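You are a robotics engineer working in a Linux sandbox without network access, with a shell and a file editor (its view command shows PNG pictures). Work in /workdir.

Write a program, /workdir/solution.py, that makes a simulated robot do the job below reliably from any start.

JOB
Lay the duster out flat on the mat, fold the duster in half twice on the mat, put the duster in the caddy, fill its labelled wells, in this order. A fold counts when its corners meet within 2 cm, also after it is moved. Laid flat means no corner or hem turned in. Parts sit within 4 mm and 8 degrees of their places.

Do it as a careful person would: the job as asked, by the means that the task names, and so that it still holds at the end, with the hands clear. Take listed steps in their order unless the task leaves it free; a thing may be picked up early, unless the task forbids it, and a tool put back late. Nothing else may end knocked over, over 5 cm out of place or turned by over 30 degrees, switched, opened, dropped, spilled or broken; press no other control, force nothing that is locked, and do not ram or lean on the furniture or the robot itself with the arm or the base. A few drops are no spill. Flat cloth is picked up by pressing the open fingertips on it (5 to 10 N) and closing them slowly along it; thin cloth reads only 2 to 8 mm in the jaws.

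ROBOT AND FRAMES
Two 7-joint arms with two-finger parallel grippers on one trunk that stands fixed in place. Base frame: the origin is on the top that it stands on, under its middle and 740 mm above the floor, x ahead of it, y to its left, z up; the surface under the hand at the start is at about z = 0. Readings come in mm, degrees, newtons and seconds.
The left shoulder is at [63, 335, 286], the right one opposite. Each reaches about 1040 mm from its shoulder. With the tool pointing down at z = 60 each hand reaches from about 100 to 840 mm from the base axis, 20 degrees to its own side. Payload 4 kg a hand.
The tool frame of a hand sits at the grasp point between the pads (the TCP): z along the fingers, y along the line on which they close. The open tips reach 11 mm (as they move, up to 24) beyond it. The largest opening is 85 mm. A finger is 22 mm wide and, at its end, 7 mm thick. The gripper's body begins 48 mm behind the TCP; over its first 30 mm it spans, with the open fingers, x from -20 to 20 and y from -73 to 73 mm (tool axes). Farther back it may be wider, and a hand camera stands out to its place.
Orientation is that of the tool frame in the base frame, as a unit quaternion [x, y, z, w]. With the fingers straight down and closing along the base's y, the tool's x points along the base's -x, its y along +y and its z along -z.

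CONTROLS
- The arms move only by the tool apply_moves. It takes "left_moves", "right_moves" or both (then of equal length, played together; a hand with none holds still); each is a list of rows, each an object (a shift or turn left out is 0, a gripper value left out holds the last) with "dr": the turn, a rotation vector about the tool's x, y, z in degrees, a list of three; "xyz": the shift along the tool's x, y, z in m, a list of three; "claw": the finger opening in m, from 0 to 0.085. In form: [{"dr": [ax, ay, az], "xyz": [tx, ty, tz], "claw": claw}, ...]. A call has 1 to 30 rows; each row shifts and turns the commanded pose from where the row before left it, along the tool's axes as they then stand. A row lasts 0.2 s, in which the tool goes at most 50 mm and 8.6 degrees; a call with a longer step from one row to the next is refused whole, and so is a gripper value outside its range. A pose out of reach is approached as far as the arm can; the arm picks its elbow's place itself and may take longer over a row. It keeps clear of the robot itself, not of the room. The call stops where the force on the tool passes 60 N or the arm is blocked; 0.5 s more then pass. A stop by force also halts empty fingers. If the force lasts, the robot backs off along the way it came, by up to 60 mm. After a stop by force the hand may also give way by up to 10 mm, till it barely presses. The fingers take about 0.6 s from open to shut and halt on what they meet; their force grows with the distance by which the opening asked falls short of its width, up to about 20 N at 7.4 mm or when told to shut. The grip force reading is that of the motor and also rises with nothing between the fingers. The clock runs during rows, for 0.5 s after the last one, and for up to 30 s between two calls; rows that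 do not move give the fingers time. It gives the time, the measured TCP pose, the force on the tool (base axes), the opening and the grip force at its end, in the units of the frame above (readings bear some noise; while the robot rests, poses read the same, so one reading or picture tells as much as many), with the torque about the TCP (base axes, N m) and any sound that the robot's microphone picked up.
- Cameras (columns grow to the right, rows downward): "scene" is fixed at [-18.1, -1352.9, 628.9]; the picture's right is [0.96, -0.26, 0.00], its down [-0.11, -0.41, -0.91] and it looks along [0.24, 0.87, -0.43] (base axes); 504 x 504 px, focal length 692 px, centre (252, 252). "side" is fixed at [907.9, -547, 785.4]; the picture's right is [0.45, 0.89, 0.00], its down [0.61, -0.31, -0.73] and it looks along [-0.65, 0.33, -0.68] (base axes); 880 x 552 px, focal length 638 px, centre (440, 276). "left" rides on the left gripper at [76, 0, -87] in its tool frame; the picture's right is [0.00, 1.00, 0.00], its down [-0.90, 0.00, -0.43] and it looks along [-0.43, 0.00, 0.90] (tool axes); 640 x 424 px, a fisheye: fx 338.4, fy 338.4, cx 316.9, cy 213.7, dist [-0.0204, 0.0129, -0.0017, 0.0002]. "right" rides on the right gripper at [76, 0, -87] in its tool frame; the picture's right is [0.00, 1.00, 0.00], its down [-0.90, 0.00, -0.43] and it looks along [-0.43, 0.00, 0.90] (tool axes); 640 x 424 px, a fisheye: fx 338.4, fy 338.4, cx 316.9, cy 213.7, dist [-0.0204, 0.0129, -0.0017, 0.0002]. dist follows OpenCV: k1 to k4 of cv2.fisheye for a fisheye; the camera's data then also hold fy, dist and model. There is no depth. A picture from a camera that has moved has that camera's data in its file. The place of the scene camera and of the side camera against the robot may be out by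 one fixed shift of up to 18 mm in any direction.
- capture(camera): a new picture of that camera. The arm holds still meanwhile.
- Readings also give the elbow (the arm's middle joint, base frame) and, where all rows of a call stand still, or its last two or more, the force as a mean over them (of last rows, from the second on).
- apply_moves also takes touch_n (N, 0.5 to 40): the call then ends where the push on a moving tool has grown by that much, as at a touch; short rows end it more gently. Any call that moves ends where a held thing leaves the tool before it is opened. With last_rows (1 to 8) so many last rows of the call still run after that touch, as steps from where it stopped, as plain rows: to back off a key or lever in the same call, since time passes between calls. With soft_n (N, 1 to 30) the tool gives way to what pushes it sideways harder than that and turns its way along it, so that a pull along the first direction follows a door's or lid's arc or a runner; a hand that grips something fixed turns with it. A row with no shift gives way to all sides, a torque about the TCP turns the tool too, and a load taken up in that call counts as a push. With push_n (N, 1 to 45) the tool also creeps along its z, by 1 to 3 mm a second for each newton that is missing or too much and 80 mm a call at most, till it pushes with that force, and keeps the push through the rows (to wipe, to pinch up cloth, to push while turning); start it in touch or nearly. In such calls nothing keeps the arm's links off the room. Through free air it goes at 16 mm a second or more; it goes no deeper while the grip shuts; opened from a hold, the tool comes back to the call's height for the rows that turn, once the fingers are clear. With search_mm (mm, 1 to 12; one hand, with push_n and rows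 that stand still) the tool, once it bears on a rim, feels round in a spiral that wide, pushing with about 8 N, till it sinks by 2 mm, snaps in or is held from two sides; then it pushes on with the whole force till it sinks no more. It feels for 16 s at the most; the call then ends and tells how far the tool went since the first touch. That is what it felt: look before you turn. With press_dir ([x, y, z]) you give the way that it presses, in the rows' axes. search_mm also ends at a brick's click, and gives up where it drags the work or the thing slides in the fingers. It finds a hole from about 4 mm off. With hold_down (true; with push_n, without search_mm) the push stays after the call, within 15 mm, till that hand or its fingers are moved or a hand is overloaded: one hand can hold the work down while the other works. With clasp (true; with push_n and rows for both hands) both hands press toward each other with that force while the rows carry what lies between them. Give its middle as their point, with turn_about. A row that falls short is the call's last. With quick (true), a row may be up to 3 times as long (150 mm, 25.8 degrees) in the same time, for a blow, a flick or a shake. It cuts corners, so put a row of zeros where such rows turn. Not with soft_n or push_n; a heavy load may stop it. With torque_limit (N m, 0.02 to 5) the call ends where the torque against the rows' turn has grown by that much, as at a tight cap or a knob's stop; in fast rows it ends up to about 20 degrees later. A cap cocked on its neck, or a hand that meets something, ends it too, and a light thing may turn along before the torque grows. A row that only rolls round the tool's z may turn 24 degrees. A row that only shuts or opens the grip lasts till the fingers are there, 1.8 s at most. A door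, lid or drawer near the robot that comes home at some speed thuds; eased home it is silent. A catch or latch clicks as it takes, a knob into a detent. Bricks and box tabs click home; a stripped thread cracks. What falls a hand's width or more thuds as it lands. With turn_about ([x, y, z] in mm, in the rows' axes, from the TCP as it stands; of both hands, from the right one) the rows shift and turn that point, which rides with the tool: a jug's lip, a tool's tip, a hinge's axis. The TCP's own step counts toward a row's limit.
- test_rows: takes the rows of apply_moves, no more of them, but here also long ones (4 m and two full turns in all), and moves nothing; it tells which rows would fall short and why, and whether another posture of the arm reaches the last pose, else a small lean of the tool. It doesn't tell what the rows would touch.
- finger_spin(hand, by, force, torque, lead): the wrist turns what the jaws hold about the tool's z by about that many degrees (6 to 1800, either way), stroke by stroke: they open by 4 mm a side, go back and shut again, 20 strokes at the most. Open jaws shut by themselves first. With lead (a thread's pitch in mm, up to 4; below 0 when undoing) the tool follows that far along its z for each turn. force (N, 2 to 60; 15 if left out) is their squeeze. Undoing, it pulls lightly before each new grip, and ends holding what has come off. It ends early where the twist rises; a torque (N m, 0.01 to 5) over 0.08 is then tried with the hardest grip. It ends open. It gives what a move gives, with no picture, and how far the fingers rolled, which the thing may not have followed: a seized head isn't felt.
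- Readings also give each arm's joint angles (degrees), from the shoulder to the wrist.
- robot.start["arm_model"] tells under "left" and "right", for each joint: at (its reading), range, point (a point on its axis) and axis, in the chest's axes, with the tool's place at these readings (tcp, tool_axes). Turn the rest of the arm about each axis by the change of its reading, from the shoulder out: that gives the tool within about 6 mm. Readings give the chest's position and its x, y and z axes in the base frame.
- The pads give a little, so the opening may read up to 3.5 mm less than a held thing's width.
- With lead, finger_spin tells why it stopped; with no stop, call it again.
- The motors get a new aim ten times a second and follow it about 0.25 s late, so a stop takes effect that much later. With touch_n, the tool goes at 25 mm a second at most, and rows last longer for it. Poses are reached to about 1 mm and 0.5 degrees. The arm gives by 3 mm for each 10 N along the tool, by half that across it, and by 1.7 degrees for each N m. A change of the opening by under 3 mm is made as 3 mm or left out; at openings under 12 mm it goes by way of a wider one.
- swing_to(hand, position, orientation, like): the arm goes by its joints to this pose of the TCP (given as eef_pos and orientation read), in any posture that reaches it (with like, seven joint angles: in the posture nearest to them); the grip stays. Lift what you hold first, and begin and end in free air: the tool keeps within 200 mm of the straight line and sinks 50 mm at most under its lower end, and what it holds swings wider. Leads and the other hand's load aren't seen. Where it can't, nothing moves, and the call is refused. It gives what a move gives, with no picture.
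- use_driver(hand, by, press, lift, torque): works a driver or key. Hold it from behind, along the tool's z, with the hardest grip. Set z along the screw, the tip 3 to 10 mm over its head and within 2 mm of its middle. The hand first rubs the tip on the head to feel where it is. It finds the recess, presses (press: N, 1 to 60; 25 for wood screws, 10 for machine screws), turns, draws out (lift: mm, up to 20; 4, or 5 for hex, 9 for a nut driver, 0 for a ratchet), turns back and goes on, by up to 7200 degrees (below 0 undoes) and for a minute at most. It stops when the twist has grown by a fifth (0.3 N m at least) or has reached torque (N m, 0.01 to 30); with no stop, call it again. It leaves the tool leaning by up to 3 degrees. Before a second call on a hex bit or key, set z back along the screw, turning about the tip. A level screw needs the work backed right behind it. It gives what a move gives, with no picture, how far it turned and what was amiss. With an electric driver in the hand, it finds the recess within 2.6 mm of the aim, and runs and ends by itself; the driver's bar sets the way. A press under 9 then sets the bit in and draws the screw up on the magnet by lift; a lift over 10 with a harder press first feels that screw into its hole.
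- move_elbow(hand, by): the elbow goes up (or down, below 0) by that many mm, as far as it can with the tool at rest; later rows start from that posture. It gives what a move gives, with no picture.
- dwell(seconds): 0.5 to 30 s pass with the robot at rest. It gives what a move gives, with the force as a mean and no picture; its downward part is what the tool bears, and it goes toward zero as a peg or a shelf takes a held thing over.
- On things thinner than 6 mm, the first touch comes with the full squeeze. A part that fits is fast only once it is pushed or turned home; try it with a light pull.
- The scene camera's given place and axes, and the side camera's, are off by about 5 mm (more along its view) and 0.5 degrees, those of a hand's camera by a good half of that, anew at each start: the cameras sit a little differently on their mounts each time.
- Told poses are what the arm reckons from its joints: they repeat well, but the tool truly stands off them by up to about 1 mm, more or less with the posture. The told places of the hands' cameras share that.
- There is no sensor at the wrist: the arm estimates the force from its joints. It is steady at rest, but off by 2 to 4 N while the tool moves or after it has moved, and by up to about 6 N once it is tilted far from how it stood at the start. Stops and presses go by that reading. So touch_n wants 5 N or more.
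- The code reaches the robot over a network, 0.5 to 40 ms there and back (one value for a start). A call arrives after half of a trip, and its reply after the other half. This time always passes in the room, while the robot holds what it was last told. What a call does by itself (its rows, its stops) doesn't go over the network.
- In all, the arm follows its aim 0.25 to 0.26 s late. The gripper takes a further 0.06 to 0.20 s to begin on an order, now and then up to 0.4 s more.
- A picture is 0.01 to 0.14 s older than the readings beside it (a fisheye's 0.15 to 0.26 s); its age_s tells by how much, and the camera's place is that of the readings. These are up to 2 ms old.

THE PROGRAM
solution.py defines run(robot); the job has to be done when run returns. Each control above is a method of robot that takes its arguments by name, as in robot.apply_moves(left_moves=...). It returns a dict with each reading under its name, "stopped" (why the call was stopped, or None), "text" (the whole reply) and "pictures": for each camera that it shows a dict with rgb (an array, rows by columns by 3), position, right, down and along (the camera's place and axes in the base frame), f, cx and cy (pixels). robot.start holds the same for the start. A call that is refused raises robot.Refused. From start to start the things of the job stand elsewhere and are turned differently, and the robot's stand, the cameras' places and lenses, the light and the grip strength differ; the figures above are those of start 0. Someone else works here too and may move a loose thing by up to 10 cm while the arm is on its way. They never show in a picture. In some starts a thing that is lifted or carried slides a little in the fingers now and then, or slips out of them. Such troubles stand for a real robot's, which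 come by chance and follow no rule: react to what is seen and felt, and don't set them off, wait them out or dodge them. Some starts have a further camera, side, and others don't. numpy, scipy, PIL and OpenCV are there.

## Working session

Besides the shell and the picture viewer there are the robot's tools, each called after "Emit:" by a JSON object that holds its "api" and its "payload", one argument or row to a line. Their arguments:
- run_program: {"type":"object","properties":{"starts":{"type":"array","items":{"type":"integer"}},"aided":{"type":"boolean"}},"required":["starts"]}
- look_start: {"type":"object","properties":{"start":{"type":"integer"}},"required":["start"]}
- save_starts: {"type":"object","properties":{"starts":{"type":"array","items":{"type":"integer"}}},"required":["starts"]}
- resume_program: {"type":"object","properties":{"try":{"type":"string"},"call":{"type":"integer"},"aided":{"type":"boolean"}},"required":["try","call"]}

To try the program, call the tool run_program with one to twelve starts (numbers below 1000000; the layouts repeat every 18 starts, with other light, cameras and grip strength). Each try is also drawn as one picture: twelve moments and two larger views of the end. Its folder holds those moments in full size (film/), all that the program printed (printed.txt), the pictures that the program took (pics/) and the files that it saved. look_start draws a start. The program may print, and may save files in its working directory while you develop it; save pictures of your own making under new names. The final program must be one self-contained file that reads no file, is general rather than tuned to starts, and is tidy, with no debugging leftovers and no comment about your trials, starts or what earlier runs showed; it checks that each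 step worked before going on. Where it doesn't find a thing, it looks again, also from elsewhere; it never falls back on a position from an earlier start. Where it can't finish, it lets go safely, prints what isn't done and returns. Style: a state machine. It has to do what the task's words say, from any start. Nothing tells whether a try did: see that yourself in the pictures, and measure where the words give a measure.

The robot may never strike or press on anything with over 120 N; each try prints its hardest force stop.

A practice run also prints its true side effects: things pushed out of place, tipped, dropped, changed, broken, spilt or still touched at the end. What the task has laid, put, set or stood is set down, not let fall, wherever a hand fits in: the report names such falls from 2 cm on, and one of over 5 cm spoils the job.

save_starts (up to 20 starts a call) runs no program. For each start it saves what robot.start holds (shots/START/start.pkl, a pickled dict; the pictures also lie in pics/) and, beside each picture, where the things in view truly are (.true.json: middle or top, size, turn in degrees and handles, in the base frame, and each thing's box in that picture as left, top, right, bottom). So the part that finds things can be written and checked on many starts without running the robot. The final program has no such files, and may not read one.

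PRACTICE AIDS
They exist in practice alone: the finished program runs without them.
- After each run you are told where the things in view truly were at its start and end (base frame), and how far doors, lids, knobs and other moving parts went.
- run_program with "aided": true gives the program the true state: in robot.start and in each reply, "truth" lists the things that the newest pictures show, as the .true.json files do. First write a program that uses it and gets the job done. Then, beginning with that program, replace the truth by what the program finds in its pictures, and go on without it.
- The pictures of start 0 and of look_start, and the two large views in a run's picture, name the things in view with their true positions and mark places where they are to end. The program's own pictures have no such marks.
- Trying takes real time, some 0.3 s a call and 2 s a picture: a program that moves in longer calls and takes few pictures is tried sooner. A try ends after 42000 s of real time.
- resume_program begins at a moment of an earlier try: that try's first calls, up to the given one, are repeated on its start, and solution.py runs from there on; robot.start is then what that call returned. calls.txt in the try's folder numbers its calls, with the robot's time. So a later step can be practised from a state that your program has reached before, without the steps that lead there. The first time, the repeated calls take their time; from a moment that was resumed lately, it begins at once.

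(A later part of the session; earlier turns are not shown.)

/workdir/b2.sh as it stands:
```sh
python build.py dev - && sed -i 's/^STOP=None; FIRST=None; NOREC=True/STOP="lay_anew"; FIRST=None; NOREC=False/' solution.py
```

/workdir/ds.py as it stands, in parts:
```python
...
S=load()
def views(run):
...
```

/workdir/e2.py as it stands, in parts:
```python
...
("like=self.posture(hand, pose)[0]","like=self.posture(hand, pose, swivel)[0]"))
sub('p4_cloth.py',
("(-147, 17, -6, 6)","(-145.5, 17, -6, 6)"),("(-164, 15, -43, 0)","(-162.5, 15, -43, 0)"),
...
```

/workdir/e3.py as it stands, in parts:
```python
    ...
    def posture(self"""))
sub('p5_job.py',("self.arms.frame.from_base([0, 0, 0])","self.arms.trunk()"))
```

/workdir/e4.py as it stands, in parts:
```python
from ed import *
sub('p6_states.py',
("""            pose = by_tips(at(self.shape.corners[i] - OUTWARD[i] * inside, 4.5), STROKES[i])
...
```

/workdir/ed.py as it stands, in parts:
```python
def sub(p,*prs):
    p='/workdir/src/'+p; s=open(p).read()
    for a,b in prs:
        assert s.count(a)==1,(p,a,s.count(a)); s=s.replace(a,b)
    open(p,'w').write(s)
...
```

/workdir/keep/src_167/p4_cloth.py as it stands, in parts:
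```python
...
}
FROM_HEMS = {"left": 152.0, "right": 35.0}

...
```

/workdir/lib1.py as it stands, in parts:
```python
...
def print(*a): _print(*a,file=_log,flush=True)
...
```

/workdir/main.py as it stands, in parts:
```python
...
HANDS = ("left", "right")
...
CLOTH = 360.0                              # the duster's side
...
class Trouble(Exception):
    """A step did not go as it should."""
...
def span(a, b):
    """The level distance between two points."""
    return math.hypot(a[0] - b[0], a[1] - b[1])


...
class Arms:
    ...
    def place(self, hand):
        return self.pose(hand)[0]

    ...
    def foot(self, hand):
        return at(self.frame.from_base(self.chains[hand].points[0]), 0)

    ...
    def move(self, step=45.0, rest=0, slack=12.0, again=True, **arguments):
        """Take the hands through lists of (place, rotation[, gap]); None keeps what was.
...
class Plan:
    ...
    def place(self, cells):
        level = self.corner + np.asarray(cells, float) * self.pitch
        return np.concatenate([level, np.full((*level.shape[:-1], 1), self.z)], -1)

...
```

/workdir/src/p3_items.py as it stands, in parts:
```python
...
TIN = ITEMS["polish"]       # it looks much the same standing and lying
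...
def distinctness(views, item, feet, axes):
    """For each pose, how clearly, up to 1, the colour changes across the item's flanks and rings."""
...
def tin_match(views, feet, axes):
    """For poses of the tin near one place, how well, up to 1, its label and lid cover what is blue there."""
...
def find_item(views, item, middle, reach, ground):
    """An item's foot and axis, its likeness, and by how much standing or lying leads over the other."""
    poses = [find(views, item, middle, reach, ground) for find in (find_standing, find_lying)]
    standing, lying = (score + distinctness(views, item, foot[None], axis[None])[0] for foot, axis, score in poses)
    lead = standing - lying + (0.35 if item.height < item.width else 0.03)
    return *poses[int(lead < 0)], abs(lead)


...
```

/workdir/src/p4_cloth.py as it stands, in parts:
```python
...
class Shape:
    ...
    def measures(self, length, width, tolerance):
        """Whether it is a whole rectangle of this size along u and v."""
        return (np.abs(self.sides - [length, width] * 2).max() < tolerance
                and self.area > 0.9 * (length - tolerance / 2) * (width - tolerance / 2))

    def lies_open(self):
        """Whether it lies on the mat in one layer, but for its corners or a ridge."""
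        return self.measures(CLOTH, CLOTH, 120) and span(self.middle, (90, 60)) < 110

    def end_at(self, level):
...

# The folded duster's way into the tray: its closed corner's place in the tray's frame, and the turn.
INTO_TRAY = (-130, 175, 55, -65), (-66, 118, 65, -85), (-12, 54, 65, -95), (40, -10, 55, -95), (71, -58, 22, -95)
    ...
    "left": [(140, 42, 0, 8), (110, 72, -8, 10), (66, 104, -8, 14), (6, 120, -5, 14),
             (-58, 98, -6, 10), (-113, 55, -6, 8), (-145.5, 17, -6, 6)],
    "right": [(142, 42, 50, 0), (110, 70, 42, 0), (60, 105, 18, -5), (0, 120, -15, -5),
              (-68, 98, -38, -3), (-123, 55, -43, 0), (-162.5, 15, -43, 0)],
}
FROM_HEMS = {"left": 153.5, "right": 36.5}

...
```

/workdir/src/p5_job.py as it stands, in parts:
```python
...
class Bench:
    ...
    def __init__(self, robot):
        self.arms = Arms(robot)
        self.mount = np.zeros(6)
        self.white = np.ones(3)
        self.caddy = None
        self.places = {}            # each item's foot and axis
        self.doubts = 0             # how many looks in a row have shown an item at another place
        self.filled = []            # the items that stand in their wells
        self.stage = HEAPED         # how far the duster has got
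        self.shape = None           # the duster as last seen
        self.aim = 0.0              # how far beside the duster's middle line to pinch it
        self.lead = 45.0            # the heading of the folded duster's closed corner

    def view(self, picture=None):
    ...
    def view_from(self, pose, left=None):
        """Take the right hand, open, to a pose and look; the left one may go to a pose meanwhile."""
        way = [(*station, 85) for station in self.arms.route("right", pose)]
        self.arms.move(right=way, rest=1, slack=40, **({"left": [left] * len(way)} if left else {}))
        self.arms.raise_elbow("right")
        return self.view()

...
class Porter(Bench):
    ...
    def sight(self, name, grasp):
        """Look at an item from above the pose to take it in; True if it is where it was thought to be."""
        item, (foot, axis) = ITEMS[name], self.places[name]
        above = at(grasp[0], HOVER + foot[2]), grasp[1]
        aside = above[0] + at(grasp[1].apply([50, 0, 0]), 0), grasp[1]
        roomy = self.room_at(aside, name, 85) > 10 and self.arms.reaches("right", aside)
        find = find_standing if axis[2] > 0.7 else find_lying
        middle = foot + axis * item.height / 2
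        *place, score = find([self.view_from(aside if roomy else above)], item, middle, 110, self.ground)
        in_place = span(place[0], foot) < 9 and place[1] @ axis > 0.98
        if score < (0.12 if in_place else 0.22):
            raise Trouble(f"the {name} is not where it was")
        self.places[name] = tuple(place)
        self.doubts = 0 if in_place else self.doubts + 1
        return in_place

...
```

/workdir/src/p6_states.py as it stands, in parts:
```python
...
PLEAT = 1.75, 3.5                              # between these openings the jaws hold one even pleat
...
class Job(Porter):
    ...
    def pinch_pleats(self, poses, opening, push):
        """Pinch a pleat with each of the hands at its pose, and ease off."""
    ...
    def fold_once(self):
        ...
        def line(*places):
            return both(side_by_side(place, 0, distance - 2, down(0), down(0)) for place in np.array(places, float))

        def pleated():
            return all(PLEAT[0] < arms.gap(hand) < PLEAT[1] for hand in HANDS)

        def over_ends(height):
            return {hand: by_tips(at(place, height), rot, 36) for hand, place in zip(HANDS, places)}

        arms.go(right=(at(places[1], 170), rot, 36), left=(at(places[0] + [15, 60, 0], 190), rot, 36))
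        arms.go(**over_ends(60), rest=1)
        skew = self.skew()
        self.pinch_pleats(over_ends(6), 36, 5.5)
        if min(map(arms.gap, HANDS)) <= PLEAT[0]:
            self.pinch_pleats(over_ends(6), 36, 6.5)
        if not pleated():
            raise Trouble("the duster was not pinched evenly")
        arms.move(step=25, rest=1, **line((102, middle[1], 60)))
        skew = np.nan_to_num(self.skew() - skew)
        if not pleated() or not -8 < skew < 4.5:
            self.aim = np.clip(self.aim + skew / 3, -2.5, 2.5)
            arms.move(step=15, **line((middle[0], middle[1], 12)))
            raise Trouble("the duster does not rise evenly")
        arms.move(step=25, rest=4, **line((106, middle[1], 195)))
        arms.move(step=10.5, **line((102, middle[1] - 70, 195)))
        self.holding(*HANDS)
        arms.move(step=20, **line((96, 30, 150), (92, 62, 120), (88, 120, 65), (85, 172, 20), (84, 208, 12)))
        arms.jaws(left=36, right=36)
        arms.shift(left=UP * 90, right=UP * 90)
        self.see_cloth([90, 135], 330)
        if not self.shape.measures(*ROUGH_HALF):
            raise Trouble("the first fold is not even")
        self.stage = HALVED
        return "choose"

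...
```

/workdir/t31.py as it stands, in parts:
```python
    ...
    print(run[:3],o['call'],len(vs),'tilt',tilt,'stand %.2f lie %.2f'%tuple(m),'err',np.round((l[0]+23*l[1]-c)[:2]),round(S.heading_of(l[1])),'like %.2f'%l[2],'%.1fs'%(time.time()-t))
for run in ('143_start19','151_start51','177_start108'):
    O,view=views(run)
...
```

```bash
cd /workdir && cat > e1.py <<'E'
from ed import *
sub('p3_items.py',
('''    standing, lying = (score + distinctness(views, item, foot[None], axis[None])[0] for foot, axis, score in poses)
    lead = standing - lying + (0.35 if item.height < item.width else 0.03)
''','''    feet, axes, scores = map(np.array, zip(*poses))
    if item is TIN:
        lead = tin_match(views, feet, axes) @ [2.5, -2.5] + 0.16
    else:
        lead = (scores + distinctness(views, item, feet, axes)) @ [1, -1] + 0.03
'''))
sub('p3_items.py',
('''        lead = tin_match(views, feet, axes) @ [2.5, -2.5] + 0.16
''','''        lead = 2.5 * (tin_match(views, feet[:1], axes[:1]) - tin_match(views, feet[1:], axes[1:]))[0] + 0.16
'''))
sub('p5_job.py',
('''        *place, score = find([self.view_from(aside if roomy else above)], item, middle, 110, self.ground)
        in_place = span(place[0], foot) < 9 and place[1] @ axis > 0.98
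        if score < (0.12 if in_place else 0.22):
            raise Trouble(f"the {name} is not where it was")
        self.places[name] = tuple(place)
''','''        views = [self.view_from(aside if roomy else above)]
        new_foot, new_axis, score = find(views, item, middle, 110, self.ground)
        if item is TIN and tin_match(views, new_foot[None], new_axis[None])[0] < 0.5:
            raise Trouble(f"the {name} is not as it was")
        if item is TIN and new_axis @ axis < -0.9:      # a single view may mistake its ends
            new_foot, new_axis = new_foot + new_axis * item.width, -new_axis
        in_place = span(new_foot, foot) < 9 and new_axis @ axis > 0.98
        if score < (0.12 if in_place else 0.22):
            raise Trouble(f"the {name} is not where it was")
        self.places[name] = new_foot, new_axis
'''),
('''        self.aim = 0.0              # how far beside the duster's middle line to pinch it
''','''        self.aim = 0.0              # how far beside the duster's middle line to pinch it
        self.push = 5.5             # how hard to press for that
'''))
sub('p6_states.py',
('''        self.pinch_pleats(over_ends(6), 36, 5.5)
        if min(map(arms.gap, HANDS)) <= PLEAT[0]:
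            self.pinch_pleats(over_ends(6), 36, 6.5)
        if not pleated():
''','''        self.pinch_pleats(over_ends(6), 36, self.push)
        if not pleated():
            self.push = np.clip(self.push + (1 if min(map(arms.gap, HANDS)) <= PLEAT[0] else -0.5), 5, 9)
'''),
('''        arms.move(step=20, **line((96, 30, 150), (92, 62, 120), (88, 120, 65), (85, 172, 20), (84, 208, 12)))
''','''        arms.move(step=20, **line(*LAYING))
'''))
sub('p4_cloth.py',
('''# The folded duster's way into''','''# The way on which the hanging halves are laid down; their hems graze the mat first, and so trail.
LAYING = (102, -23, 166), (98, 40, 152), (94, 80, 135), (88, 140, 80), (85, 185, 25), (84, 208, 12)

# The folded duster's way into'''),
('(-145.5, 17','(-148.5, 17'),('(-162.5, 15','(-165.5, 15'),('{"left": 153.5, "right": 36.5}','{"left": 152.0, "right": 35.0}'),
('''        return self.measures(CLOTH, CLOTH, 120) and span(self.middle, (90, 60)) < 110
''','''        tolerance = 145 if self.sides[::2].min() > CLOTH - 30 else 120
        return self.measures(CLOTH, CLOTH, tolerance) and span(self.middle, (90, 60)) < 110
'''))
E
python e1.py; sh r4.sh 177_start108 35 recover spread; python - <<'E'
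import os; os.chdir('/workdir')
from ds import *
O,view=views('177_start108'); i=[o['call'] for o in O].index(153)
print(S.find_item([view(x) for x in O[i-2:i+1]],S.TIN,np.array([330.,80,0]),360,lambda p: np.zeros(np.shape(p)[:-1])))
E
sh b2.sh
```

```text
(array([263.52117992, 330.2653717 ,  26.        ]), array([0.94437612, 0.32886737, 0.        ]), np.float64(0.4226945351171256), np.float32(0.43469986))
```

Emit:
{"api": "run_program", "payload": {
  "starts": [108,19,51,122,124,128,110,118,107,130,96,103],
  "aided": true
}}

```text
start 108: the program ran to its end; ended at 925 s after 625 calls; force stops 0; side effects: none; picture: runs/186_start108/film.png
truly, at the start (base frame, mm): duster middle [408.0, -481.0, 17.0], its own corners [[262.0, -501.0, 12.0], [414.0, -634.0, 5.0], [525.0, -516.0, 5.0], [384.0, -338.0, 5.0]], 34% lying open; mat top [110.0, -103.0, 2.0], turned 45.0 degrees; caddy top [405.0, -480.0, 4.0], turned 48.0 degrees; caddy middle [432.0, -451.0, 13.0], turned -42.0 degrees; tool oil dropper middle [211.0, -404.0, 54.0], turned 60.0 degrees; polish tin middle [324.0, -250.0, 24.0], turned -98.0 degrees; grease stick middle [433.0, -179.0, 40.0], turned -55.0 degrees; round brush middle [310.0, -349.0, 53.0], turned -49.0 degrees; deep twenty-four socket middle [584.0, -682.0, 33.0], turned -57.0 degrees; spark plug socket middle [641.0, -624.0, 32.0], turned -66.0 degrees; short thirty-two socket middle [524.0, -744.0, 19.0], turned 151.0 degrees; tall socket extension middle [638.0, -740.0, 63.0], turned -75.0 degrees; drive adaptor middle [705.0, -565.0, 20.0], turned -58.0 degrees; deep eighteen socket middle [576.0, -797.0, 33.0], turned 165.0 degrees; deep twenty-seven socket middle [698.0, -679.0, 33.0], turned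 -60.0 degrees; short twenty-four socket middle [756.0, -619.0, 19.0], turned 175.0 degrees
truly, at the end (base frame, mm): duster middle [373.0, -479.0, 9.0], its own corners [[392.0, -355.0, 7.0], [389.0, -354.0, 7.0], [381.0, -359.0, 12.0], [390.0, -365.0, 5.0]], 27% lying open; mat top [110.0, -103.0, 2.0], turned 45.0 degrees; caddy top [365.0, -487.0, 4.0], turned 39.0 degrees; caddy middle [395.0, -463.0, 13.0], turned -51.0 degrees; tool oil dropper middle [435.0, -320.0, 58.0], turned 167.0 degrees; polish tin middle [474.0, -369.0, 27.0], turned -85.0 degrees; grease stick middle [512.0, -416.0, 44.0], turned -92.0 degrees; round brush middle [664.0, -350.0, 53.0], turned 46.0 degrees; drive adaptor middle [705.0, -565.0, 20.0], turned -58.0 degrees; spark plug socket middle [641.0, -624.0, 32.0], turned -66.0 degrees; short twenty-four socket middle [756.0, -619.0, 19.0], turned 175.0 degrees; deep twenty-seven socket middle [698.0, -679.0, 33.0], turned -60.0 degrees; deep twenty-four socket middle [584.0, -682.0, 33.0], turned -57.0 degrees; tall socket extension middle [638.0, -740.0, 63.0], turned -75.0 degrees
fill: the polish is not in the hand
Not done: put the brush in its well.

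start 19: the program ran to its end; ended at 373 s after 214 calls; force stops 0; side effects: none; picture: runs/186_start19/film.png
truly, at the start (base frame, mm): duster middle [382.0, -490.0, 17.0], its own corners [[236.0, -497.0, 12.0], [374.0, -643.0, 5.0], [495.0, -536.0, 5.0], [372.0, -345.0, 5.0]], 35% lying open; mat top [110.0, -103.0, 2.0], turned 45.0 degrees; caddy top [380.0, -489.0, 4.0], turned 42.0 degrees; caddy middle [409.0, -463.0, 13.0], turned -48.0 degrees; tool oil dropper middle [330.0, -268.0, 54.0], turned 175.0 degrees; polish tin middle [479.0, -222.0, 23.0], turned -167.0 degrees; grease stick middle [225.0, -404.0, 40.0], turned 19.0 degrees; round brush middle [272.0, -333.0, 53.0], turned -34.0 degrees; deep twenty-four socket middle [584.0, -682.0, 33.0], turned -57.0 degrees; spark plug socket middle [641.0, -624.0, 32.0], turned -66.0 degrees; short thirty-two socket middle [524.0, -744.0, 19.0], turned 151.0 degrees; tall socket extension middle [638.0, -740.0, 63.0], turned -75.0 degrees; drive adaptor middle [705.0, -565.0, 20.0], turned -58.0 degrees; deep eighteen socket middle [576.0, -797.0, 33.0], turned 165.0 degrees; deep twenty-seven socket middle [698.0, -679.0, 33.0], turned -60.0 degrees; short twenty-four socket middle [756.0, -619.0, 19.0], turned 175.0 degrees
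truly, at the end (base frame, mm): duster middle [390.0, -478.0, 9.0], its own corners [[394.0, -357.0, 6.0], [396.0, -352.0, 8.0], [392.0, -358.0, 10.0], [394.0, -364.0, 5.0]], 27% lying open; mat top [110.0, -103.0, 2.0], turned 45.0 degrees; caddy top [382.0, -486.0, 4.0], turned 42.0 degrees; caddy middle [411.0, -460.0, 13.0], turned -48.0 degrees; tool oil dropper middle [443.0, -315.0, 58.0], turned 149.0 degrees; polish tin middle [486.0, -364.0, 27.0], turned 175.0 degrees; grease stick middle [527.0, -409.0, 44.0], turned 134.0 degrees; round brush middle [559.0, -447.0, 57.0], turned -66.0 degrees; deep twenty-four socket middle [584.0, -682.0, 33.0], turned -57.0 degrees; spark plug socket middle [641.0, -624.0, 32.0], turned -66.0 degrees; short thirty-two socket middle [524.0, -744.0, 19.0], turned 151.0 degrees; tall socket extension middle [638.0, -740.0, 63.0], turned -75.0 degrees; drive adaptor middle [705.0, -565.0, 20.0], turned -58.0 degrees; deep eighteen socket middle [576.0, -797.0, 33.0], turned 165.0 degrees; deep twenty-seven socket middle [698.0, -679.0, 33.0], turned -60.0 degrees; short twenty-four socket middle [756.0, -619.0, 19.0], turned 175.0 degrees
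The job is done.

start 51: the program ran to its end; ended at 398 s after 227 calls; force stops 0; side effects: none; picture: runs/186_start51/film.png
truly, at the start (base frame, mm): duster middle [387.0, -528.0, 17.0], its own corners [[241.0, -531.0, 12.0], [377.0, -680.0, 5.0], [499.0, -575.0, 5.0], [379.0, -382.0, 5.0]], 34% lying open; mat top [110.0, -103.0, 2.0], turned 45.0 degrees; caddy top [385.0, -526.0, 4.0], turned 41.0 degrees; caddy middle [414.0, -501.0, 13.0], turned -49.0 degrees; tool oil dropper middle [220.0, -458.0, 54.0], turned -64.0 degrees; polish tin middle [426.0, -239.0, 23.0], turned 106.0 degrees; grease stick middle [262.0, -380.0, 40.0], turned -72.0 degrees; round brush middle [301.0, -332.0, 53.0], turned -40.0 degrees; deep twenty-four socket middle [584.0, -682.0, 33.0], turned -57.0 degrees; spark plug socket middle [641.0, -624.0, 32.0], turned -66.0 degrees; short thirty-two socket middle [524.0, -744.0, 19.0], turned 151.0 degrees; tall socket extension middle [638.0, -740.0, 63.0], turned -75.0 degrees; deep eighteen socket middle [576.0, -797.0, 33.0], turned 165.0 degrees; drive adaptor middle [705.0, -565.0, 20.0], turned -58.0 degrees
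truly, at the end (base frame, mm): duster middle [391.0, -518.0, 9.0], its own corners [[405.0, -391.0, 5.0], [411.0, -397.0, 9.0], [402.0, -404.0, 13.0], [402.0, -399.0, 5.0]], 26% lying open; mat top [110.0, -103.0, 2.0], turned 45.0 degrees; caddy top [388.0, -523.0, 4.0], turned 41.0 degrees; caddy middle [418.0, -497.0, 13.0], turned -49.0 degrees; tool oil dropper middle [452.0, -354.0, 58.0], turned -87.0 degrees; polish tin middle [494.0, -401.0, 27.0], turned 86.0 degrees; grease stick middle [533.0, -448.0, 44.0], turned -114.0 degrees; round brush middle [567.0, -487.0, 57.0], turned -82.0 degrees; deep twenty-four socket middle [584.0, -682.0, 33.0], turned -57.0 degrees; short thirty-two socket middle [524.0, -744.0, 19.0], turned 151.0 degrees; spark plug socket middle [641.0, -624.0, 32.0], turned -66.0 degrees; tall socket extension middle [638.0, -740.0, 63.0], turned -75.0 degrees; deep eighteen socket middle [576.0, -797.0, 33.0], turned 165.0 degrees; drive adaptor middle [705.0, -565.0, 20.0], turned -58.0 degrees; deep twenty-seven socket middle [698.0, -679.0, 33.0], turned -60.0 degrees; short twenty-four socket middle [756.0, -619.0, 19.0], turned 175.0 degrees
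The job is done.

start 122: the program ran to its end; ended at 431 s after 234 calls; force stops 0; side effects: none; picture: runs/186_start122/film.png
truly, at the start (base frame, mm): duster middle [435.0, -515.0, 17.0], its own corners [[290.0, -540.0, 12.0], [447.0, -667.0, 5.0], [553.0, -545.0, 5.0], [405.0, -372.0, 5.0]], 35% lying open; mat top [110.0, -103.0, 2.0], turned 45.0 degrees; caddy top [432.0, -514.0, 4.0], turned 50.0 degrees; caddy middle [458.0, -484.0, 13.0], turned -40.0 degrees; tool oil dropper middle [188.0, -400.0, 54.0], turned 135.0 degrees; polish tin middle [336.0, -277.0, 23.0], turned -133.0 degrees; grease stick middle [244.0, -361.0, 40.0], turned 47.0 degrees; round brush middle [297.0, -335.0, 53.0], turned -26.0 degrees; deep twenty-four socket middle [585.0, -682.0, 33.0], turned -57.0 degrees; short thirty-two socket middle [524.0, -744.0, 19.0], turned 151.0 degrees; tall socket extension middle [639.0, -740.0, 63.0], turned -75.0 degrees; spark plug socket middle [641.0, -623.0, 32.0], turned -66.0 degrees; deep eighteen socket middle [576.0, -797.0, 33.0], turned 165.0 degrees; deep twenty-seven socket middle [699.0, -679.0, 33.0], turned -60.0 degrees; drive adaptor middle [705.0, -565.0, 20.0], turned -58.0 degrees
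truly, at the end (base frame, mm): duster middle [437.0, -505.0, 9.0], its own corners [[428.0, -381.0, 6.0], [430.0, -379.0, 7.0], [424.0, -385.0, 10.0], [432.0, -392.0, 5.0]], 27% lying open; mat top [110.0, -103.0, 2.0], turned 45.0 degrees; caddy top [433.0, -515.0, 4.0], turned 49.0 degrees; caddy middle [458.0, -485.0, 13.0], turned -41.0 degrees; tool oil dropper middle [471.0, -338.0, 58.0], turned 75.0 degrees; polish tin middle [519.0, -379.0, 27.0], turned -140.0 degrees; grease stick middle [566.0, -419.0, 44.0], turned 144.0 degrees; round brush middle [604.0, -452.0, 57.0], turned -42.0 degrees; deep twenty-four socket middle [585.0, -682.0, 33.0], turned -57.0 degrees; spark plug socket middle [641.0, -623.0, 32.0], turned -66.0 degrees; short thirty-two socket middle [524.0, -744.0, 19.0], turned 151.0 degrees; tall socket extension middle [639.0, -740.0, 63.0], turned -75.0 degrees; drive adaptor middle [705.0, -565.0, 20.0], turned -58.0 degrees; deep twenty-seven socket middle [699.0, -679.0, 33.0], turned -60.0 degrees; deep eighteen socket middle [576.0, -797.0, 33.0], turned 165.0 degrees; short twenty-four socket middle [756.0, -619.0, 19.0], turned 175.0 degrees
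park: a move was stopped: stopped in row 6 (right hand): the held thing left the tool; the commanded pose is now the measured one
The job is done.

start 124: the program ran to its end; ended at 404 s after 226 calls; force stops 0; side effects: none; picture: runs/186_start124/film.png
truly, at the start (base frame, mm): duster middle [471.0, -451.0, 17.0], its own corners [[329.0, -489.0, 12.0], [496.0, -602.0, 5.0], [591.0, -472.0, 5.0], [430.0, -311.0, 5.0]], 35% lying open; mat top [110.0, -103.0, 2.0], turned 45.0 degrees; caddy top [469.0, -450.0, 4.0], turned 55.0 degrees; caddy middle [491.0, -419.0, 13.0], turned -35.0 degrees; tool oil dropper middle [200.0, -504.0, 54.0], turned -159.0 degrees; polish tin middle [381.0, -211.0, 23.0], turned 88.0 degrees; grease stick middle [316.0, -273.0, 40.0], turned 41.0 degrees; round brush middle [230.0, -375.0, 53.0], turned -62.0 degrees; deep twenty-four socket middle [585.0, -682.0, 33.0], turned -57.0 degrees; spark plug socket middle [641.0, -623.0, 32.0], turned -66.0 degrees; short thirty-two socket middle [524.0, -744.0, 19.0], turned 151.0 degrees; drive adaptor middle [705.0, -565.0, 20.0], turned -58.0 degrees; tall socket extension middle [639.0, -740.0, 63.0], turned -75.0 degrees; deep twenty-seven socket middle [699.0, -679.0, 33.0], turned -60.0 degrees; deep eighteen socket middle [576.0, -797.0, 33.0], turned 165.0 degrees
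truly, at the end (base frame, mm): duster middle [474.0, -439.0, 9.0], its own corners [[456.0, -315.0, 6.0], [455.0, -314.0, 8.0], [451.0, -323.0, 11.0], [459.0, -325.0, 5.0]], 27% lying open; mat top [110.0, -103.0, 2.0], turned 45.0 degrees; caddy top [470.0, -447.0, 4.0], turned 54.0 degrees; caddy middle [493.0, -415.0, 13.0], turned -36.0 degrees; tool oil dropper middle [493.0, -267.0, 58.0], turned 174.0 degrees; polish tin middle [545.0, -305.0, 27.0], turned 65.0 degrees; grease stick middle [595.0, -341.0, 44.0], turned 28.0 degrees; round brush middle [636.0, -371.0, 57.0], turned -97.0 degrees; spark plug socket middle [641.0, -623.0, 32.0], turned -66.0 degrees; deep twenty-four socket middle [585.0, -682.0, 33.0], turned -57.0 degrees; drive adaptor middle [705.0, -565.0, 20.0], turned -58.0 degrees; short thirty-two socket middle [524.0, -744.0, 19.0], turned 151.0 degrees; tall socket extension middle [639.0, -740.0, 63.0], turned -75.0 degrees; deep twenty-seven socket middle [699.0, -679.0, 33.0], turned -60.0 degrees; short twenty-four socket middle [756.0, -619.0, 19.0], turned 175.0 degrees; deep eighteen socket middle [576.0, -797.0, 33.0], turned 165.0 degrees
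park: a move was stopped: stopped in row 9 (right hand): the held thing left the tool; the commanded pose is now the measured one
The job is done.

start 128: the program ran to its end; ended at 433 s after 229 calls; force stops 0; side effects: none; picture: runs/186_start128/film.png
truly, at the start (base frame, mm): duster middle [370.0, -532.0, 17.0], its own corners [[224.0, -544.0, 12.0], [368.0, -685.0, 5.0], [484.0, -574.0, 5.0], [354.0, -388.0, 5.0]], 35% lying open; mat top [110.0, -103.0, 2.0], turned 45.0 degrees; caddy top [368.0, -531.0, 4.0], turned 44.0 degrees; caddy middle [395.0, -504.0, 13.0], turned -46.0 degrees; tool oil dropper middle [241.0, -413.0, 54.0], turned 10.0 degrees; polish tin middle [388.0, -253.0, 23.0], turned 132.0 degrees; grease stick middle [215.0, -357.0, 40.0], turned 127.0 degrees; round brush middle [288.0, -325.0, 53.0], turned -67.0 degrees; deep twenty-four socket middle [584.0, -682.0, 33.0], turned -57.0 degrees; spark plug socket middle [641.0, -624.0, 32.0], turned -66.0 degrees; short thirty-two socket middle [524.0, -744.0, 19.0], turned 151.0 degrees; drive adaptor middle [705.0, -565.0, 20.0], turned -58.0 degrees; tall socket extension middle [638.0, -740.0, 63.0], turned -75.0 degrees
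truly, at the end (base frame, mm): duster middle [370.0, -533.0, 9.0], its own corners [[378.0, -407.0, 7.0], [381.0, -408.0, 7.0], [374.0, -415.0, 11.0], [378.0, -417.0, 5.0]], 26% lying open; mat top [110.0, -103.0, 2.0], turned 45.0 degrees; caddy top [368.0, -532.0, 4.0], turned 44.0 degrees; caddy middle [397.0, -505.0, 13.0], turned -46.0 degrees; tool oil dropper middle [423.0, -360.0, 58.0], turned -3.0 degrees; polish tin middle [467.0, -406.0, 27.0], turned 43.0 degrees; grease stick middle [510.0, -449.0, 44.0], turned -135.0 degrees; round brush middle [545.0, -486.0, 57.0], turned -89.0 degrees; deep twenty-four socket middle [584.0, -682.0, 33.0], turned -57.0 degrees; short thirty-two socket middle [524.0, -744.0, 19.0], turned 151.0 degrees; spark plug socket middle [641.0, -624.0, 32.0], turned -66.0 degrees; tall socket extension middle [638.0, -740.0, 63.0], turned -75.0 degrees; deep eighteen socket middle [576.0, -797.0, 33.0], turned 165.0 degrees; drive adaptor middle [705.0, -565.0, 20.0], turned -58.0 degrees; deep twenty-seven socket middle [698.0, -679.0, 33.0], turned -60.0 degrees; short twenty-four socket middle [756.0, -619.0, 19.0], turned 175.0 degrees
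fill: a move was stopped: stopped in row 13 (right hand): the held thing left the tool; the commanded pose is now the measured one
The job is done.

start 110: the program ran to its end; ended at 364 s after 206 calls; force stops 0; side effects: none; picture: runs/186_start110/film.png
truly, at the start (base frame, mm): duster middle [370.0, -532.0, 17.0], its own corners [[224.0, -544.0, 12.0], [368.0, -685.0, 5.0], [484.0, -574.0, 5.0], [354.0, -387.0, 5.0]], 35% lying open; mat top [110.0, -103.0, 2.0], turned 45.0 degrees; caddy top [368.0, -531.0, 4.0], turned 44.0 degrees; caddy middle [396.0, -504.0, 13.0], turned -46.0 degrees; tool oil dropper middle [241.0, -413.0, 54.0], turned 10.0 degrees; polish tin middle [388.0, -252.0, 23.0], turned 132.0 degrees; grease stick middle [215.0, -357.0, 40.0], turned 127.0 degrees; round brush middle [288.0, -325.0, 53.0], turned -67.0 degrees; spark plug socket middle [641.0, -623.0, 32.0], turned -66.0 degrees; deep twenty-four socket middle [585.0, -682.0, 33.0], turned -57.0 degrees; short thirty-two socket middle [524.0, -744.0, 19.0], turned 151.0 degrees; drive adaptor middle [705.0, -565.0, 20.0], turned -58.0 degrees
truly, at the end (base frame, mm): duster middle [375.0, -522.0, 9.0], its own corners [[383.0, -399.0, 6.0], [382.0, -396.0, 8.0], [378.0, -402.0, 11.0], [382.0, -409.0, 5.0]], 27% lying open; mat top [110.0, -103.0, 2.0], turned 45.0 degrees; caddy top [368.0, -531.0, 4.0], turned 44.0 degrees; caddy middle [396.0, -504.0, 13.0], turned -46.0 degrees; tool oil dropper middle [421.0, -359.0, 58.0], turned -4.0 degrees; polish tin middle [465.0, -403.0, 27.0], turned 116.0 degrees; grease stick middle [507.0, -447.0, 44.0], turned -134.0 degrees; round brush middle [544.0, -484.0, 57.0], turned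 -90.0 degrees; deep twenty-four socket middle [585.0, -682.0, 33.0], turned -57.0 degrees; short thirty-two socket middle [524.0, -744.0, 19.0], turned 151.0 degrees; spark plug socket middle [641.0, -623.0, 32.0], turned -66.0 degrees; tall socket extension middle [639.0, -740.0, 63.0], turned -75.0 degrees; deep eighteen socket middle [576.0, -797.0, 33.0], turned 165.0 degrees; drive adaptor middle [705.0, -565.0, 20.0], turned -58.0 degrees; deep twenty-seven socket middle [699.0, -679.0, 33.0], turned -60.0 degrees; short twenty-four socket middle [756.0, -619.0, 19.0], turned 175.0 degrees
The job is done.

start 118: the program ran to its end; ended at 383 s after 216 calls; force stops 0; side effects: none; picture: runs/186_start118/film.png
truly, at the start (base frame, mm): duster middle [475.0, -422.0, 17.0], its own corners [[329.0, -411.0, 12.0], [450.0, -572.0, 5.0], [582.0, -480.0, 5.0], [482.0, -276.0, 5.0]], 34% lying open; mat top [110.0, -103.0, 2.0], turned 45.0 degrees; caddy top [473.0, -420.0, 4.0], turned 36.0 degrees; caddy middle [505.0, -398.0, 13.0], turned -54.0 degrees; tool oil dropper middle [239.0, -440.0, 54.0], turned -92.0 degrees; polish tin middle [356.0, -237.0, 23.0], turned -18.0 degrees; grease stick middle [458.0, -188.0, 40.0], turned -69.0 degrees; round brush middle [283.0, -365.0, 53.0], turned -75.0 degrees; deep twenty-four socket middle [584.0, -682.0, 33.0], turned -57.0 degrees; spark plug socket middle [641.0, -624.0, 32.0], turned -66.0 degrees; short thirty-two socket middle [524.0, -744.0, 19.0], turned 151.0 degrees; tall socket extension middle [638.0, -740.0, 63.0], turned -75.0 degrees; deep eighteen socket middle [576.0, -797.0, 33.0], turned 165.0 degrees; deep twenty-seven socket middle [698.0, -679.0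, 33.0], turned -60.0 degrees; drive adaptor middle [705.0, -565.0, 20.0], turned -58.0 degrees; short twenty-four socket middle [756.0, -619.0, 19.0], turned 175.0 degrees
truly, at the end (base frame, mm): duster middle [479.0, -413.0, 9.0], its own corners [[495.0, -291.0, 7.0], [496.0, -287.0, 8.0], [491.0, -293.0, 12.0], [495.0, -301.0, 5.0]], 27% lying open; mat top [110.0, -103.0, 2.0], turned 45.0 degrees; caddy top [473.0, -420.0, 4.0], turned 36.0 degrees; caddy middle [505.0, -397.0, 13.0], turned -54.0 degrees; tool oil dropper middle [552.0, -257.0, 58.0], turned -85.0 degrees; polish tin middle [588.0, -308.0, 27.0], turned -105.0 degrees; grease stick middle [625.0, -359.0, 44.0], turned -96.0 degrees; round brush middle [654.0, -401.0, 57.0], turned -104.0 degrees; spark plug socket middle [641.0, -624.0, 32.0], turned -66.0 degrees; drive adaptor middle [705.0, -565.0, 20.0], turned -58.0 degrees; deep twenty-four socket middle [584.0, -682.0, 33.0], turned -57.0 degrees; deep twenty-seven socket middle [698.0, -679.0, 33.0], turned -60.0 degrees; tall socket extension middle [638.0, -740.0, 63.0], turned -75.0 degrees; short thirty-two socket middle [524.0, -744.0, 19.0], turned 151.0 degrees; short twenty-four socket middle [756.0, -619.0, 19.0], turned 175.0 degrees; deep eighteen socket middle [576.0, -797.0, 33.0], turned 165.0 degrees
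park: a move was stopped: stopped in row 19 (right hand): the held thing left the tool; the commanded pose is now the measured one
The job is done.

start 107: the program ran to its end; ended at 414 s after 226 calls; force stops 0; side effects: none; picture: runs/186_start107/film.png
truly, at the start (base frame, mm): duster middle [392.0, -500.0, 17.0], its own corners [[250.0, -464.0, 12.0], [342.0, -644.0, 5.0], [488.0, -576.0, 5.0], [424.0, -358.0, 5.0]], 35% lying open; mat top [110.0, -103.0, 2.0], turned 45.0 degrees; caddy top [391.0, -498.0, 4.0], turned 26.0 degrees; caddy middle [426.0, -481.0, 13.0], turned -64.0 degrees; tool oil dropper middle [174.0, -446.0, 54.0], turned -126.0 degrees; polish tin middle [429.0, -174.0, 23.0], turned 28.0 degrees; grease stick middle [225.0, -372.0, 40.0], turned 145.0 degrees; round brush middle [353.0, -272.0, 53.0], turned -18.0 degrees; deep twenty-four socket middle [584.0, -682.0, 33.0], turned -57.0 degrees; spark plug socket middle [641.0, -624.0, 32.0], turned -66.0 degrees; short thirty-two socket middle [524.0, -744.0, 19.0], turned 151.0 degrees; drive adaptor middle [705.0, -565.0, 20.0], turned -58.0 degrees; tall socket extension middle [638.0, -740.0, 63.0], turned -75.0 degrees
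truly, at the end (base frame, mm): duster middle [393.0, -489.0, 9.0], its own corners [[439.0, -372.0, 7.0], [440.0, -374.0, 8.0], [435.0, -380.0, 11.0], [434.0, -378.0, 5.0]], 26% lying open; mat top [110.0, -103.0, 2.0], turned 45.0 degrees; caddy top [393.0, -492.0, 4.0], turned 25.0 degrees; caddy middle [428.0, -475.0, 13.0], turned -65.0 degrees; tool oil dropper middle [500.0, -344.0, 58.0], turned 157.0 degrees; polish tin middle [528.0, -402.0, 27.0], turned 5.0 degrees; grease stick middle [554.0, -457.0, 44.0], turned -113.0 degrees; round brush middle [575.0, -503.0, 57.0], turned -44.0 degrees; deep twenty-four socket middle [584.0, -682.0, 33.0], turned -57.0 degrees; spark plug socket middle [641.0, -624.0, 32.0], turned -66.0 degrees; short thirty-two socket middle [524.0, -744.0, 19.0], turned 151.0 degrees; tall socket extension middle [638.0, -740.0, 63.0], turned -75.0 degrees; drive adaptor middle [705.0, -565.0, 20.0], turned -58.0 degrees; deep eighteen socket middle [576.0, -797.0, 33.0], turned 165.0 degrees; deep twenty-seven socket middle [698.0, -679.0, 33.0], turned -60.0 degrees; short twenty-four socket middle [756.0, -619.0, 19.0], turned 175.0 degrees
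The job is done.

start 130: the program ran to its end; ended at 381 s after 209 calls; force stops 0; side effects: none; picture: runs/186_start130/film.png
truly, at the start (base frame, mm): duster middle [392.0, -526.0, 17.0], its own corners [[246.0, -512.0, 12.0], [364.0, -676.0, 5.0], [498.0, -587.0, 5.0], [402.0, -381.0, 5.0]], 34% lying open; mat top [110.0, -103.0, 2.0], turned 45.0 degrees; caddy top [390.0, -525.0, 4.0], turned 34.0 degrees; caddy middle [423.0, -503.0, 13.0], turned -56.0 degrees; tool oil dropper middle [174.0, -436.0, 54.0], turned -32.0 degrees; polish tin middle [396.0, -255.0, 23.0], turned 71.0 degrees; grease stick middle [266.0, -404.0, 40.0], turned 110.0 degrees; round brush middle [287.0, -322.0, 53.0], turned -50.0 degrees; spark plug socket middle [641.0, -624.0, 32.0], turned -66.0 degrees; deep twenty-four socket middle [584.0, -682.0, 33.0], turned -57.0 degrees; short thirty-two socket middle [524.0, -744.0, 19.0], turned 151.0 degrees; drive adaptor middle [705.0, -565.0, 20.0], turned -58.0 degrees; tall socket extension middle [638.0, -740.0, 63.0], turned -75.0 degrees; deep twenty-seven socket middle [698.0, -679.0, 33.0], turned -60.0 degrees
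truly, at the end (base frame, mm): duster middle [397.0, -519.0, 9.0], its own corners [[417.0, -396.0, 7.0], [423.0, -395.0, 7.0], [424.0, -405.0, 12.0], [413.0, -407.0, 5.0]], 27% lying open; mat top [110.0, -103.0, 2.0], turned 45.0 degrees; caddy top [391.0, -525.0, 4.0], turned 34.0 degrees; caddy middle [423.0, -503.0, 13.0], turned -56.0 degrees; tool oil dropper middle [473.0, -363.0, 58.0], turned -78.0 degrees; polish tin middle [509.0, -416.0, 27.0], turned 45.0 degrees; grease stick middle [544.0, -466.0, 44.0], turned 86.0 degrees; round brush middle [572.0, -508.0, 57.0], turned -83.0 degrees; deep twenty-four socket middle [584.0, -682.0, 33.0], turned -57.0 degrees; short thirty-two socket middle [524.0, -744.0, 19.0], turned 151.0 degrees; spark plug socket middle [641.0, -624.0, 32.0], turned -66.0 degrees; tall socket extension middle [638.0, -740.0, 63.0], turned -75.0 degrees; deep eighteen socket middle [576.0, -797.0, 33.0], turned 165.0 degrees; drive adaptor middle [705.0, -565.0, 20.0], turned -58.0 degrees; deep twenty-seven socket middle [698.0, -679.0, 33.0], turned -60.0 degrees; short twenty-four socket middle [756.0, -619.0, 19.0], turned 175.0 degrees
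The job is done.

start 96: the program ran to its end; ended at 418 s after 230 calls; force stops 0; side effects: none; picture: runs/186_start96/film.png
truly, at the start (base frame, mm): duster middle [397.0, -514.0, 17.0], its own corners [[255.0, -551.0, 12.0], [421.0, -664.0, 5.0], [517.0, -535.0, 5.0], [356.0, -374.0, 5.0]], 35% lying open; mat top [110.0, -103.0, 2.0], turned 45.0 degrees; caddy top [394.0, -513.0, 4.0], turned 54.0 degrees; caddy middle [417.0, -481.0, 13.0], turned -36.0 degrees; tool oil dropper middle [256.0, -383.0, 54.0], turned 10.0 degrees; polish tin middle [415.0, -163.0, 24.0], turned 163.0 degrees; grease stick middle [164.0, -302.0, 42.0], turned 2.0 degrees; round brush middle [323.0, -303.0, 53.0], turned -28.0 degrees; deep twenty-four socket middle [584.0, -682.0, 33.0], turned -57.0 degrees; short thirty-two socket middle [524.0, -744.0, 19.0], turned 151.0 degrees; spark plug socket middle [641.0, -624.0, 32.0], turned -66.0 degrees; tall socket extension middle [638.0, -740.0, 63.0], turned -75.0 degrees; deep eighteen socket middle [576.0, -797.0, 33.0], turned 165.0 degrees; deep twenty-seven socket middle [698.0, -679.0, 33.0], turned -60.0 degrees; drive adaptor middle [705.0, -565.0, 20.0], turned -58.0 degrees; short twenty-four socket middle [756.0, -619.0, 19.0], turned 175.0 degrees
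truly, at the end (base frame, mm): duster middle [399.0, -503.0, 9.0], its own corners [[381.0, -380.0, 6.0], [380.0, -378.0, 8.0], [374.0, -384.0, 10.0], [384.0, -390.0, 5.0]], 27% lying open; mat top [110.0, -103.0, 2.0], turned 45.0 degrees; caddy top [395.0, -514.0, 4.0], turned 54.0 degrees; caddy middle [418.0, -482.0, 13.0], turned -36.0 degrees; tool oil dropper middle [418.0, -334.0, 58.0], turned -10.0 degrees; polish tin middle [470.0, -372.0, 27.0], turned 154.0 degrees; grease stick middle [519.0, -407.0, 44.0], turned 52.0 degrees; round brush middle [561.0, -436.0, 57.0], turned -42.0 degrees; deep twenty-four socket middle [584.0, -682.0, 33.0], turned -57.0 degrees; spark plug socket middle [641.0, -624.0, 32.0], turned -66.0 degrees; short thirty-two socket middle [524.0, -744.0, 19.0], turned 151.0 degrees; tall socket extension middle [638.0, -740.0, 63.0], turned -75.0 degrees; drive adaptor middle [705.0, -565.0, 20.0], turned -58.0 degrees; deep eighteen socket middle [576.0, -797.0, 33.0], turned 165.0 degrees; deep twenty-seven socket middle [698.0, -679.0, 33.0], turned -60.0 degrees; short twenty-four socket middle [756.0, -619.0, 19.0], turned 175.0 degrees
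The job is done.

start 103: the program ran to its end; ended at 436 s after 240 calls; force stops 0; side effects: none; picture: runs/186_start103/film.png
truly, at the start (base frame, mm): duster middle [440.0, -480.0, 17.0], its own corners [[293.0, -486.0, 12.0], [431.0, -633.0, 5.0], [552.0, -527.0, 5.0], [430.0, -335.0, 5.0]], 35% lying open; mat top [110.0, -103.0, 2.0], turned 45.0 degrees; caddy top [438.0, -479.0, 4.0], turned 42.0 degrees; caddy middle [467.0, -453.0, 13.0], turned -48.0 degrees; tool oil dropper middle [213.0, -437.0, 54.0], turned 8.0 degrees; polish tin middle [357.0, -204.0, 24.0], turned -16.0 degrees; grease stick middle [252.0, -367.0, 40.0], turned -11.0 degrees; round brush middle [354.0, -317.0, 53.0], turned -47.0 degrees; deep twenty-four socket middle [584.0, -682.0, 33.0], turned -57.0 degrees; spark plug socket middle [641.0, -624.0, 32.0], turned -66.0 degrees; short thirty-two socket middle [524.0, -744.0, 19.0], turned 151.0 degrees; tall socket extension middle [638.0, -740.0, 63.0], turned -75.0 degrees; drive adaptor middle [705.0, -565.0, 20.0], turned -58.0 degrees
truly, at the end (base frame, mm): duster middle [439.0, -476.0, 9.0], its own corners [[454.0, -350.0, 7.0], [454.0, -354.0, 9.0], [450.0, -360.0, 11.0], [448.0, -358.0, 5.0]], 26% lying open; mat top [110.0, -103.0, 2.0], turned 45.0 degrees; caddy top [437.0, -479.0, 4.0], turned 42.0 degrees; caddy middle [466.0, -453.0, 13.0], turned -48.0 degrees; tool oil dropper middle [498.0, -309.0, 58.0], turned 1.0 degrees; polish tin middle [539.0, -356.0, 27.0], turned 51.0 degrees; grease stick middle [580.0, -403.0, 44.0], turned 77.0 degrees; round brush middle [615.0, -439.0, 57.0], turned -72.0 degrees; spark plug socket middle [641.0, -624.0, 32.0],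 turned -66.0 degrees; deep twenty-four socket middle [584.0, -682.0, 33.0], turned -57.0 degrees; drive adaptor middle [705.0, -565.0, 20.0], turned -58.0 degrees; short thirty-two socket middle [524.0, -744.0, 19.0], turned 151.0 degrees; tall socket extension middle [638.0, -740.0, 63.0], turned -75.0 degrees; deep twenty-seven socket middle [698.0, -679.0, 33.0], turned -60.0 degrees; deep eighteen socket middle [576.0, -797.0, 33.0], turned 165.0 degrees; short twenty-four socket middle [756.0, -619.0, 19.0], turned 175.0 degrees
fill: the polish is not in the hand
The job is done.
```

```bash
cd /workdir; python res.py 186; python f18.py 186
```

```text
186_start19 wells 4 mat A[-6, 57] [[-6,0,1],[-3,3,3],[5,7,-3]] 13/14 end [[-5,-2,2],[2,0,4],[5,5,-1]] 12/13
186_start51 wells 4 mat A[-12, 62] [[-4,2,5],[4,0,8],[7,7,0]] 12/13 end [[0,9,4],[11,7,8],[8,4,0]] 13/16
186_start96 wells 4 mat A[-16, 60] [[-3,-1,2],[2,-2,4],[6,9,-1]] 14/14 end [[0,-2,2],[8,-2,4],[5,10,-1]] 13/13
186_start103 wells 4 mat A[-13, 59] [[0,-4,1],[2,-1,5],[8,5,-2]] 12/12 <fill#154 the polish is not in the hand> end [[3,3,2],[10,4,4],[10,1,-2]] 11/11
186_start107 wells 4 mat A[-8, 56] [[0,-4,2],[0,-1,4],[7,8,-1]] 13/14 end [[0,2,1],[8,3,4],[7,1,-2]] 9/10
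186_start108 wells 3 mat A[-11, 61] [[2,-2,1],[5,-2,3],[7,8,-2]] 11/12 <fill#154 the polish is not in the hand> end [[1,-3,0],[10,-5,5],[8,5,-2]] 12/13
186_start110 wells 4 mat A[-11, 60] [[-3,-3,1],[0,0,4],[7,9,-1]] 16/16 end [[-1,-2,2],[6,-1,5],[8,7,-1]] 13/13
186_start118 wells 4 <park#25 row 19 (right hand): the held thing left the> mat A[-9, 54] [[-4,-2,2],[0,0,5],[8,8,-3]] 15/16 end [[-4,-2,1],[4,-1,5],[7,7,-2]] 14/14
186_start122 wells 4 <park#12 row 6 (right hand): the held thing left the > mat A[-10, 58] [[-4,0,1],[0,0,3],[6,12,-1]] 16/16 end [[-3,0,1],[5,0,4],[5,11,-1]] 13/13
186_start124 wells 4 <park#24 row 9 (right hand): the held thing left the > mat A[-10, 52] [[-3,-3,3],[3,2,5],[8,10,-1]] 17/17 end [[0,-2,2],[9,2,5],[5,9,-1]] 12/12
186_start128 wells 4 mat A[-7, 55] [[-3,2,2],[1,0,4],[8,11,-1]] 14/14 <fill#158 row 13 (right hand): the held thing left the> end [[-1,3,0],[9,3,4],[8,8,-2]] 10/11
186_start130 wells 4 mat A[-6, 56] [[-5,3,0],[-5,15,5],[9,8,-2]] 16/17 end [[-5,4,0],[2,12,5],[11,5,-2]] 16/16
186_103 4s F0=-1 F=5 z27.8 o31,0.0 g2.3 [-7, -7]
186_107 18s F0=0 F=6 z27.7 o30,-0.6 g2.3 [-8, -8]
186_108 4s F0=-1 F=5 z27.6 o29,0.4 g2.5 [-7, -7]
186_110 4s F0=1 F=5 z27.6 o31,0.4 g2.4 [-7, -9]
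186_118 8s F0=0 F=4 z27.4 o31,-4.1 g2.2 [-7, -9]
186_122 13s F0=-0 F=8 z27.6 o30,0.9 g2.4 [-7, -12]
186_124 13s F0=2 F=7 z27.6 o31,-1.1 g2.5 [-9, -9]
186_128 14s F0=0 F=6 z27.5 o32,-1.8 g2.1 [-8, -10]
186_130 4s F0=-1 F=5 z27.5 o31,-2.3 g2.4 [-8, -7]
186_19 4s F0=0 F=6 z27.8 o31,1.1 g2.4 [-6, -7]
186_51 4s F0=1 F=6 z27.6 o27,1.2 g2.3 [-6, -8]
186_96 8s F0=2 F=7 z27.3 o31,0.4 g2.6 [-5, -10]
```

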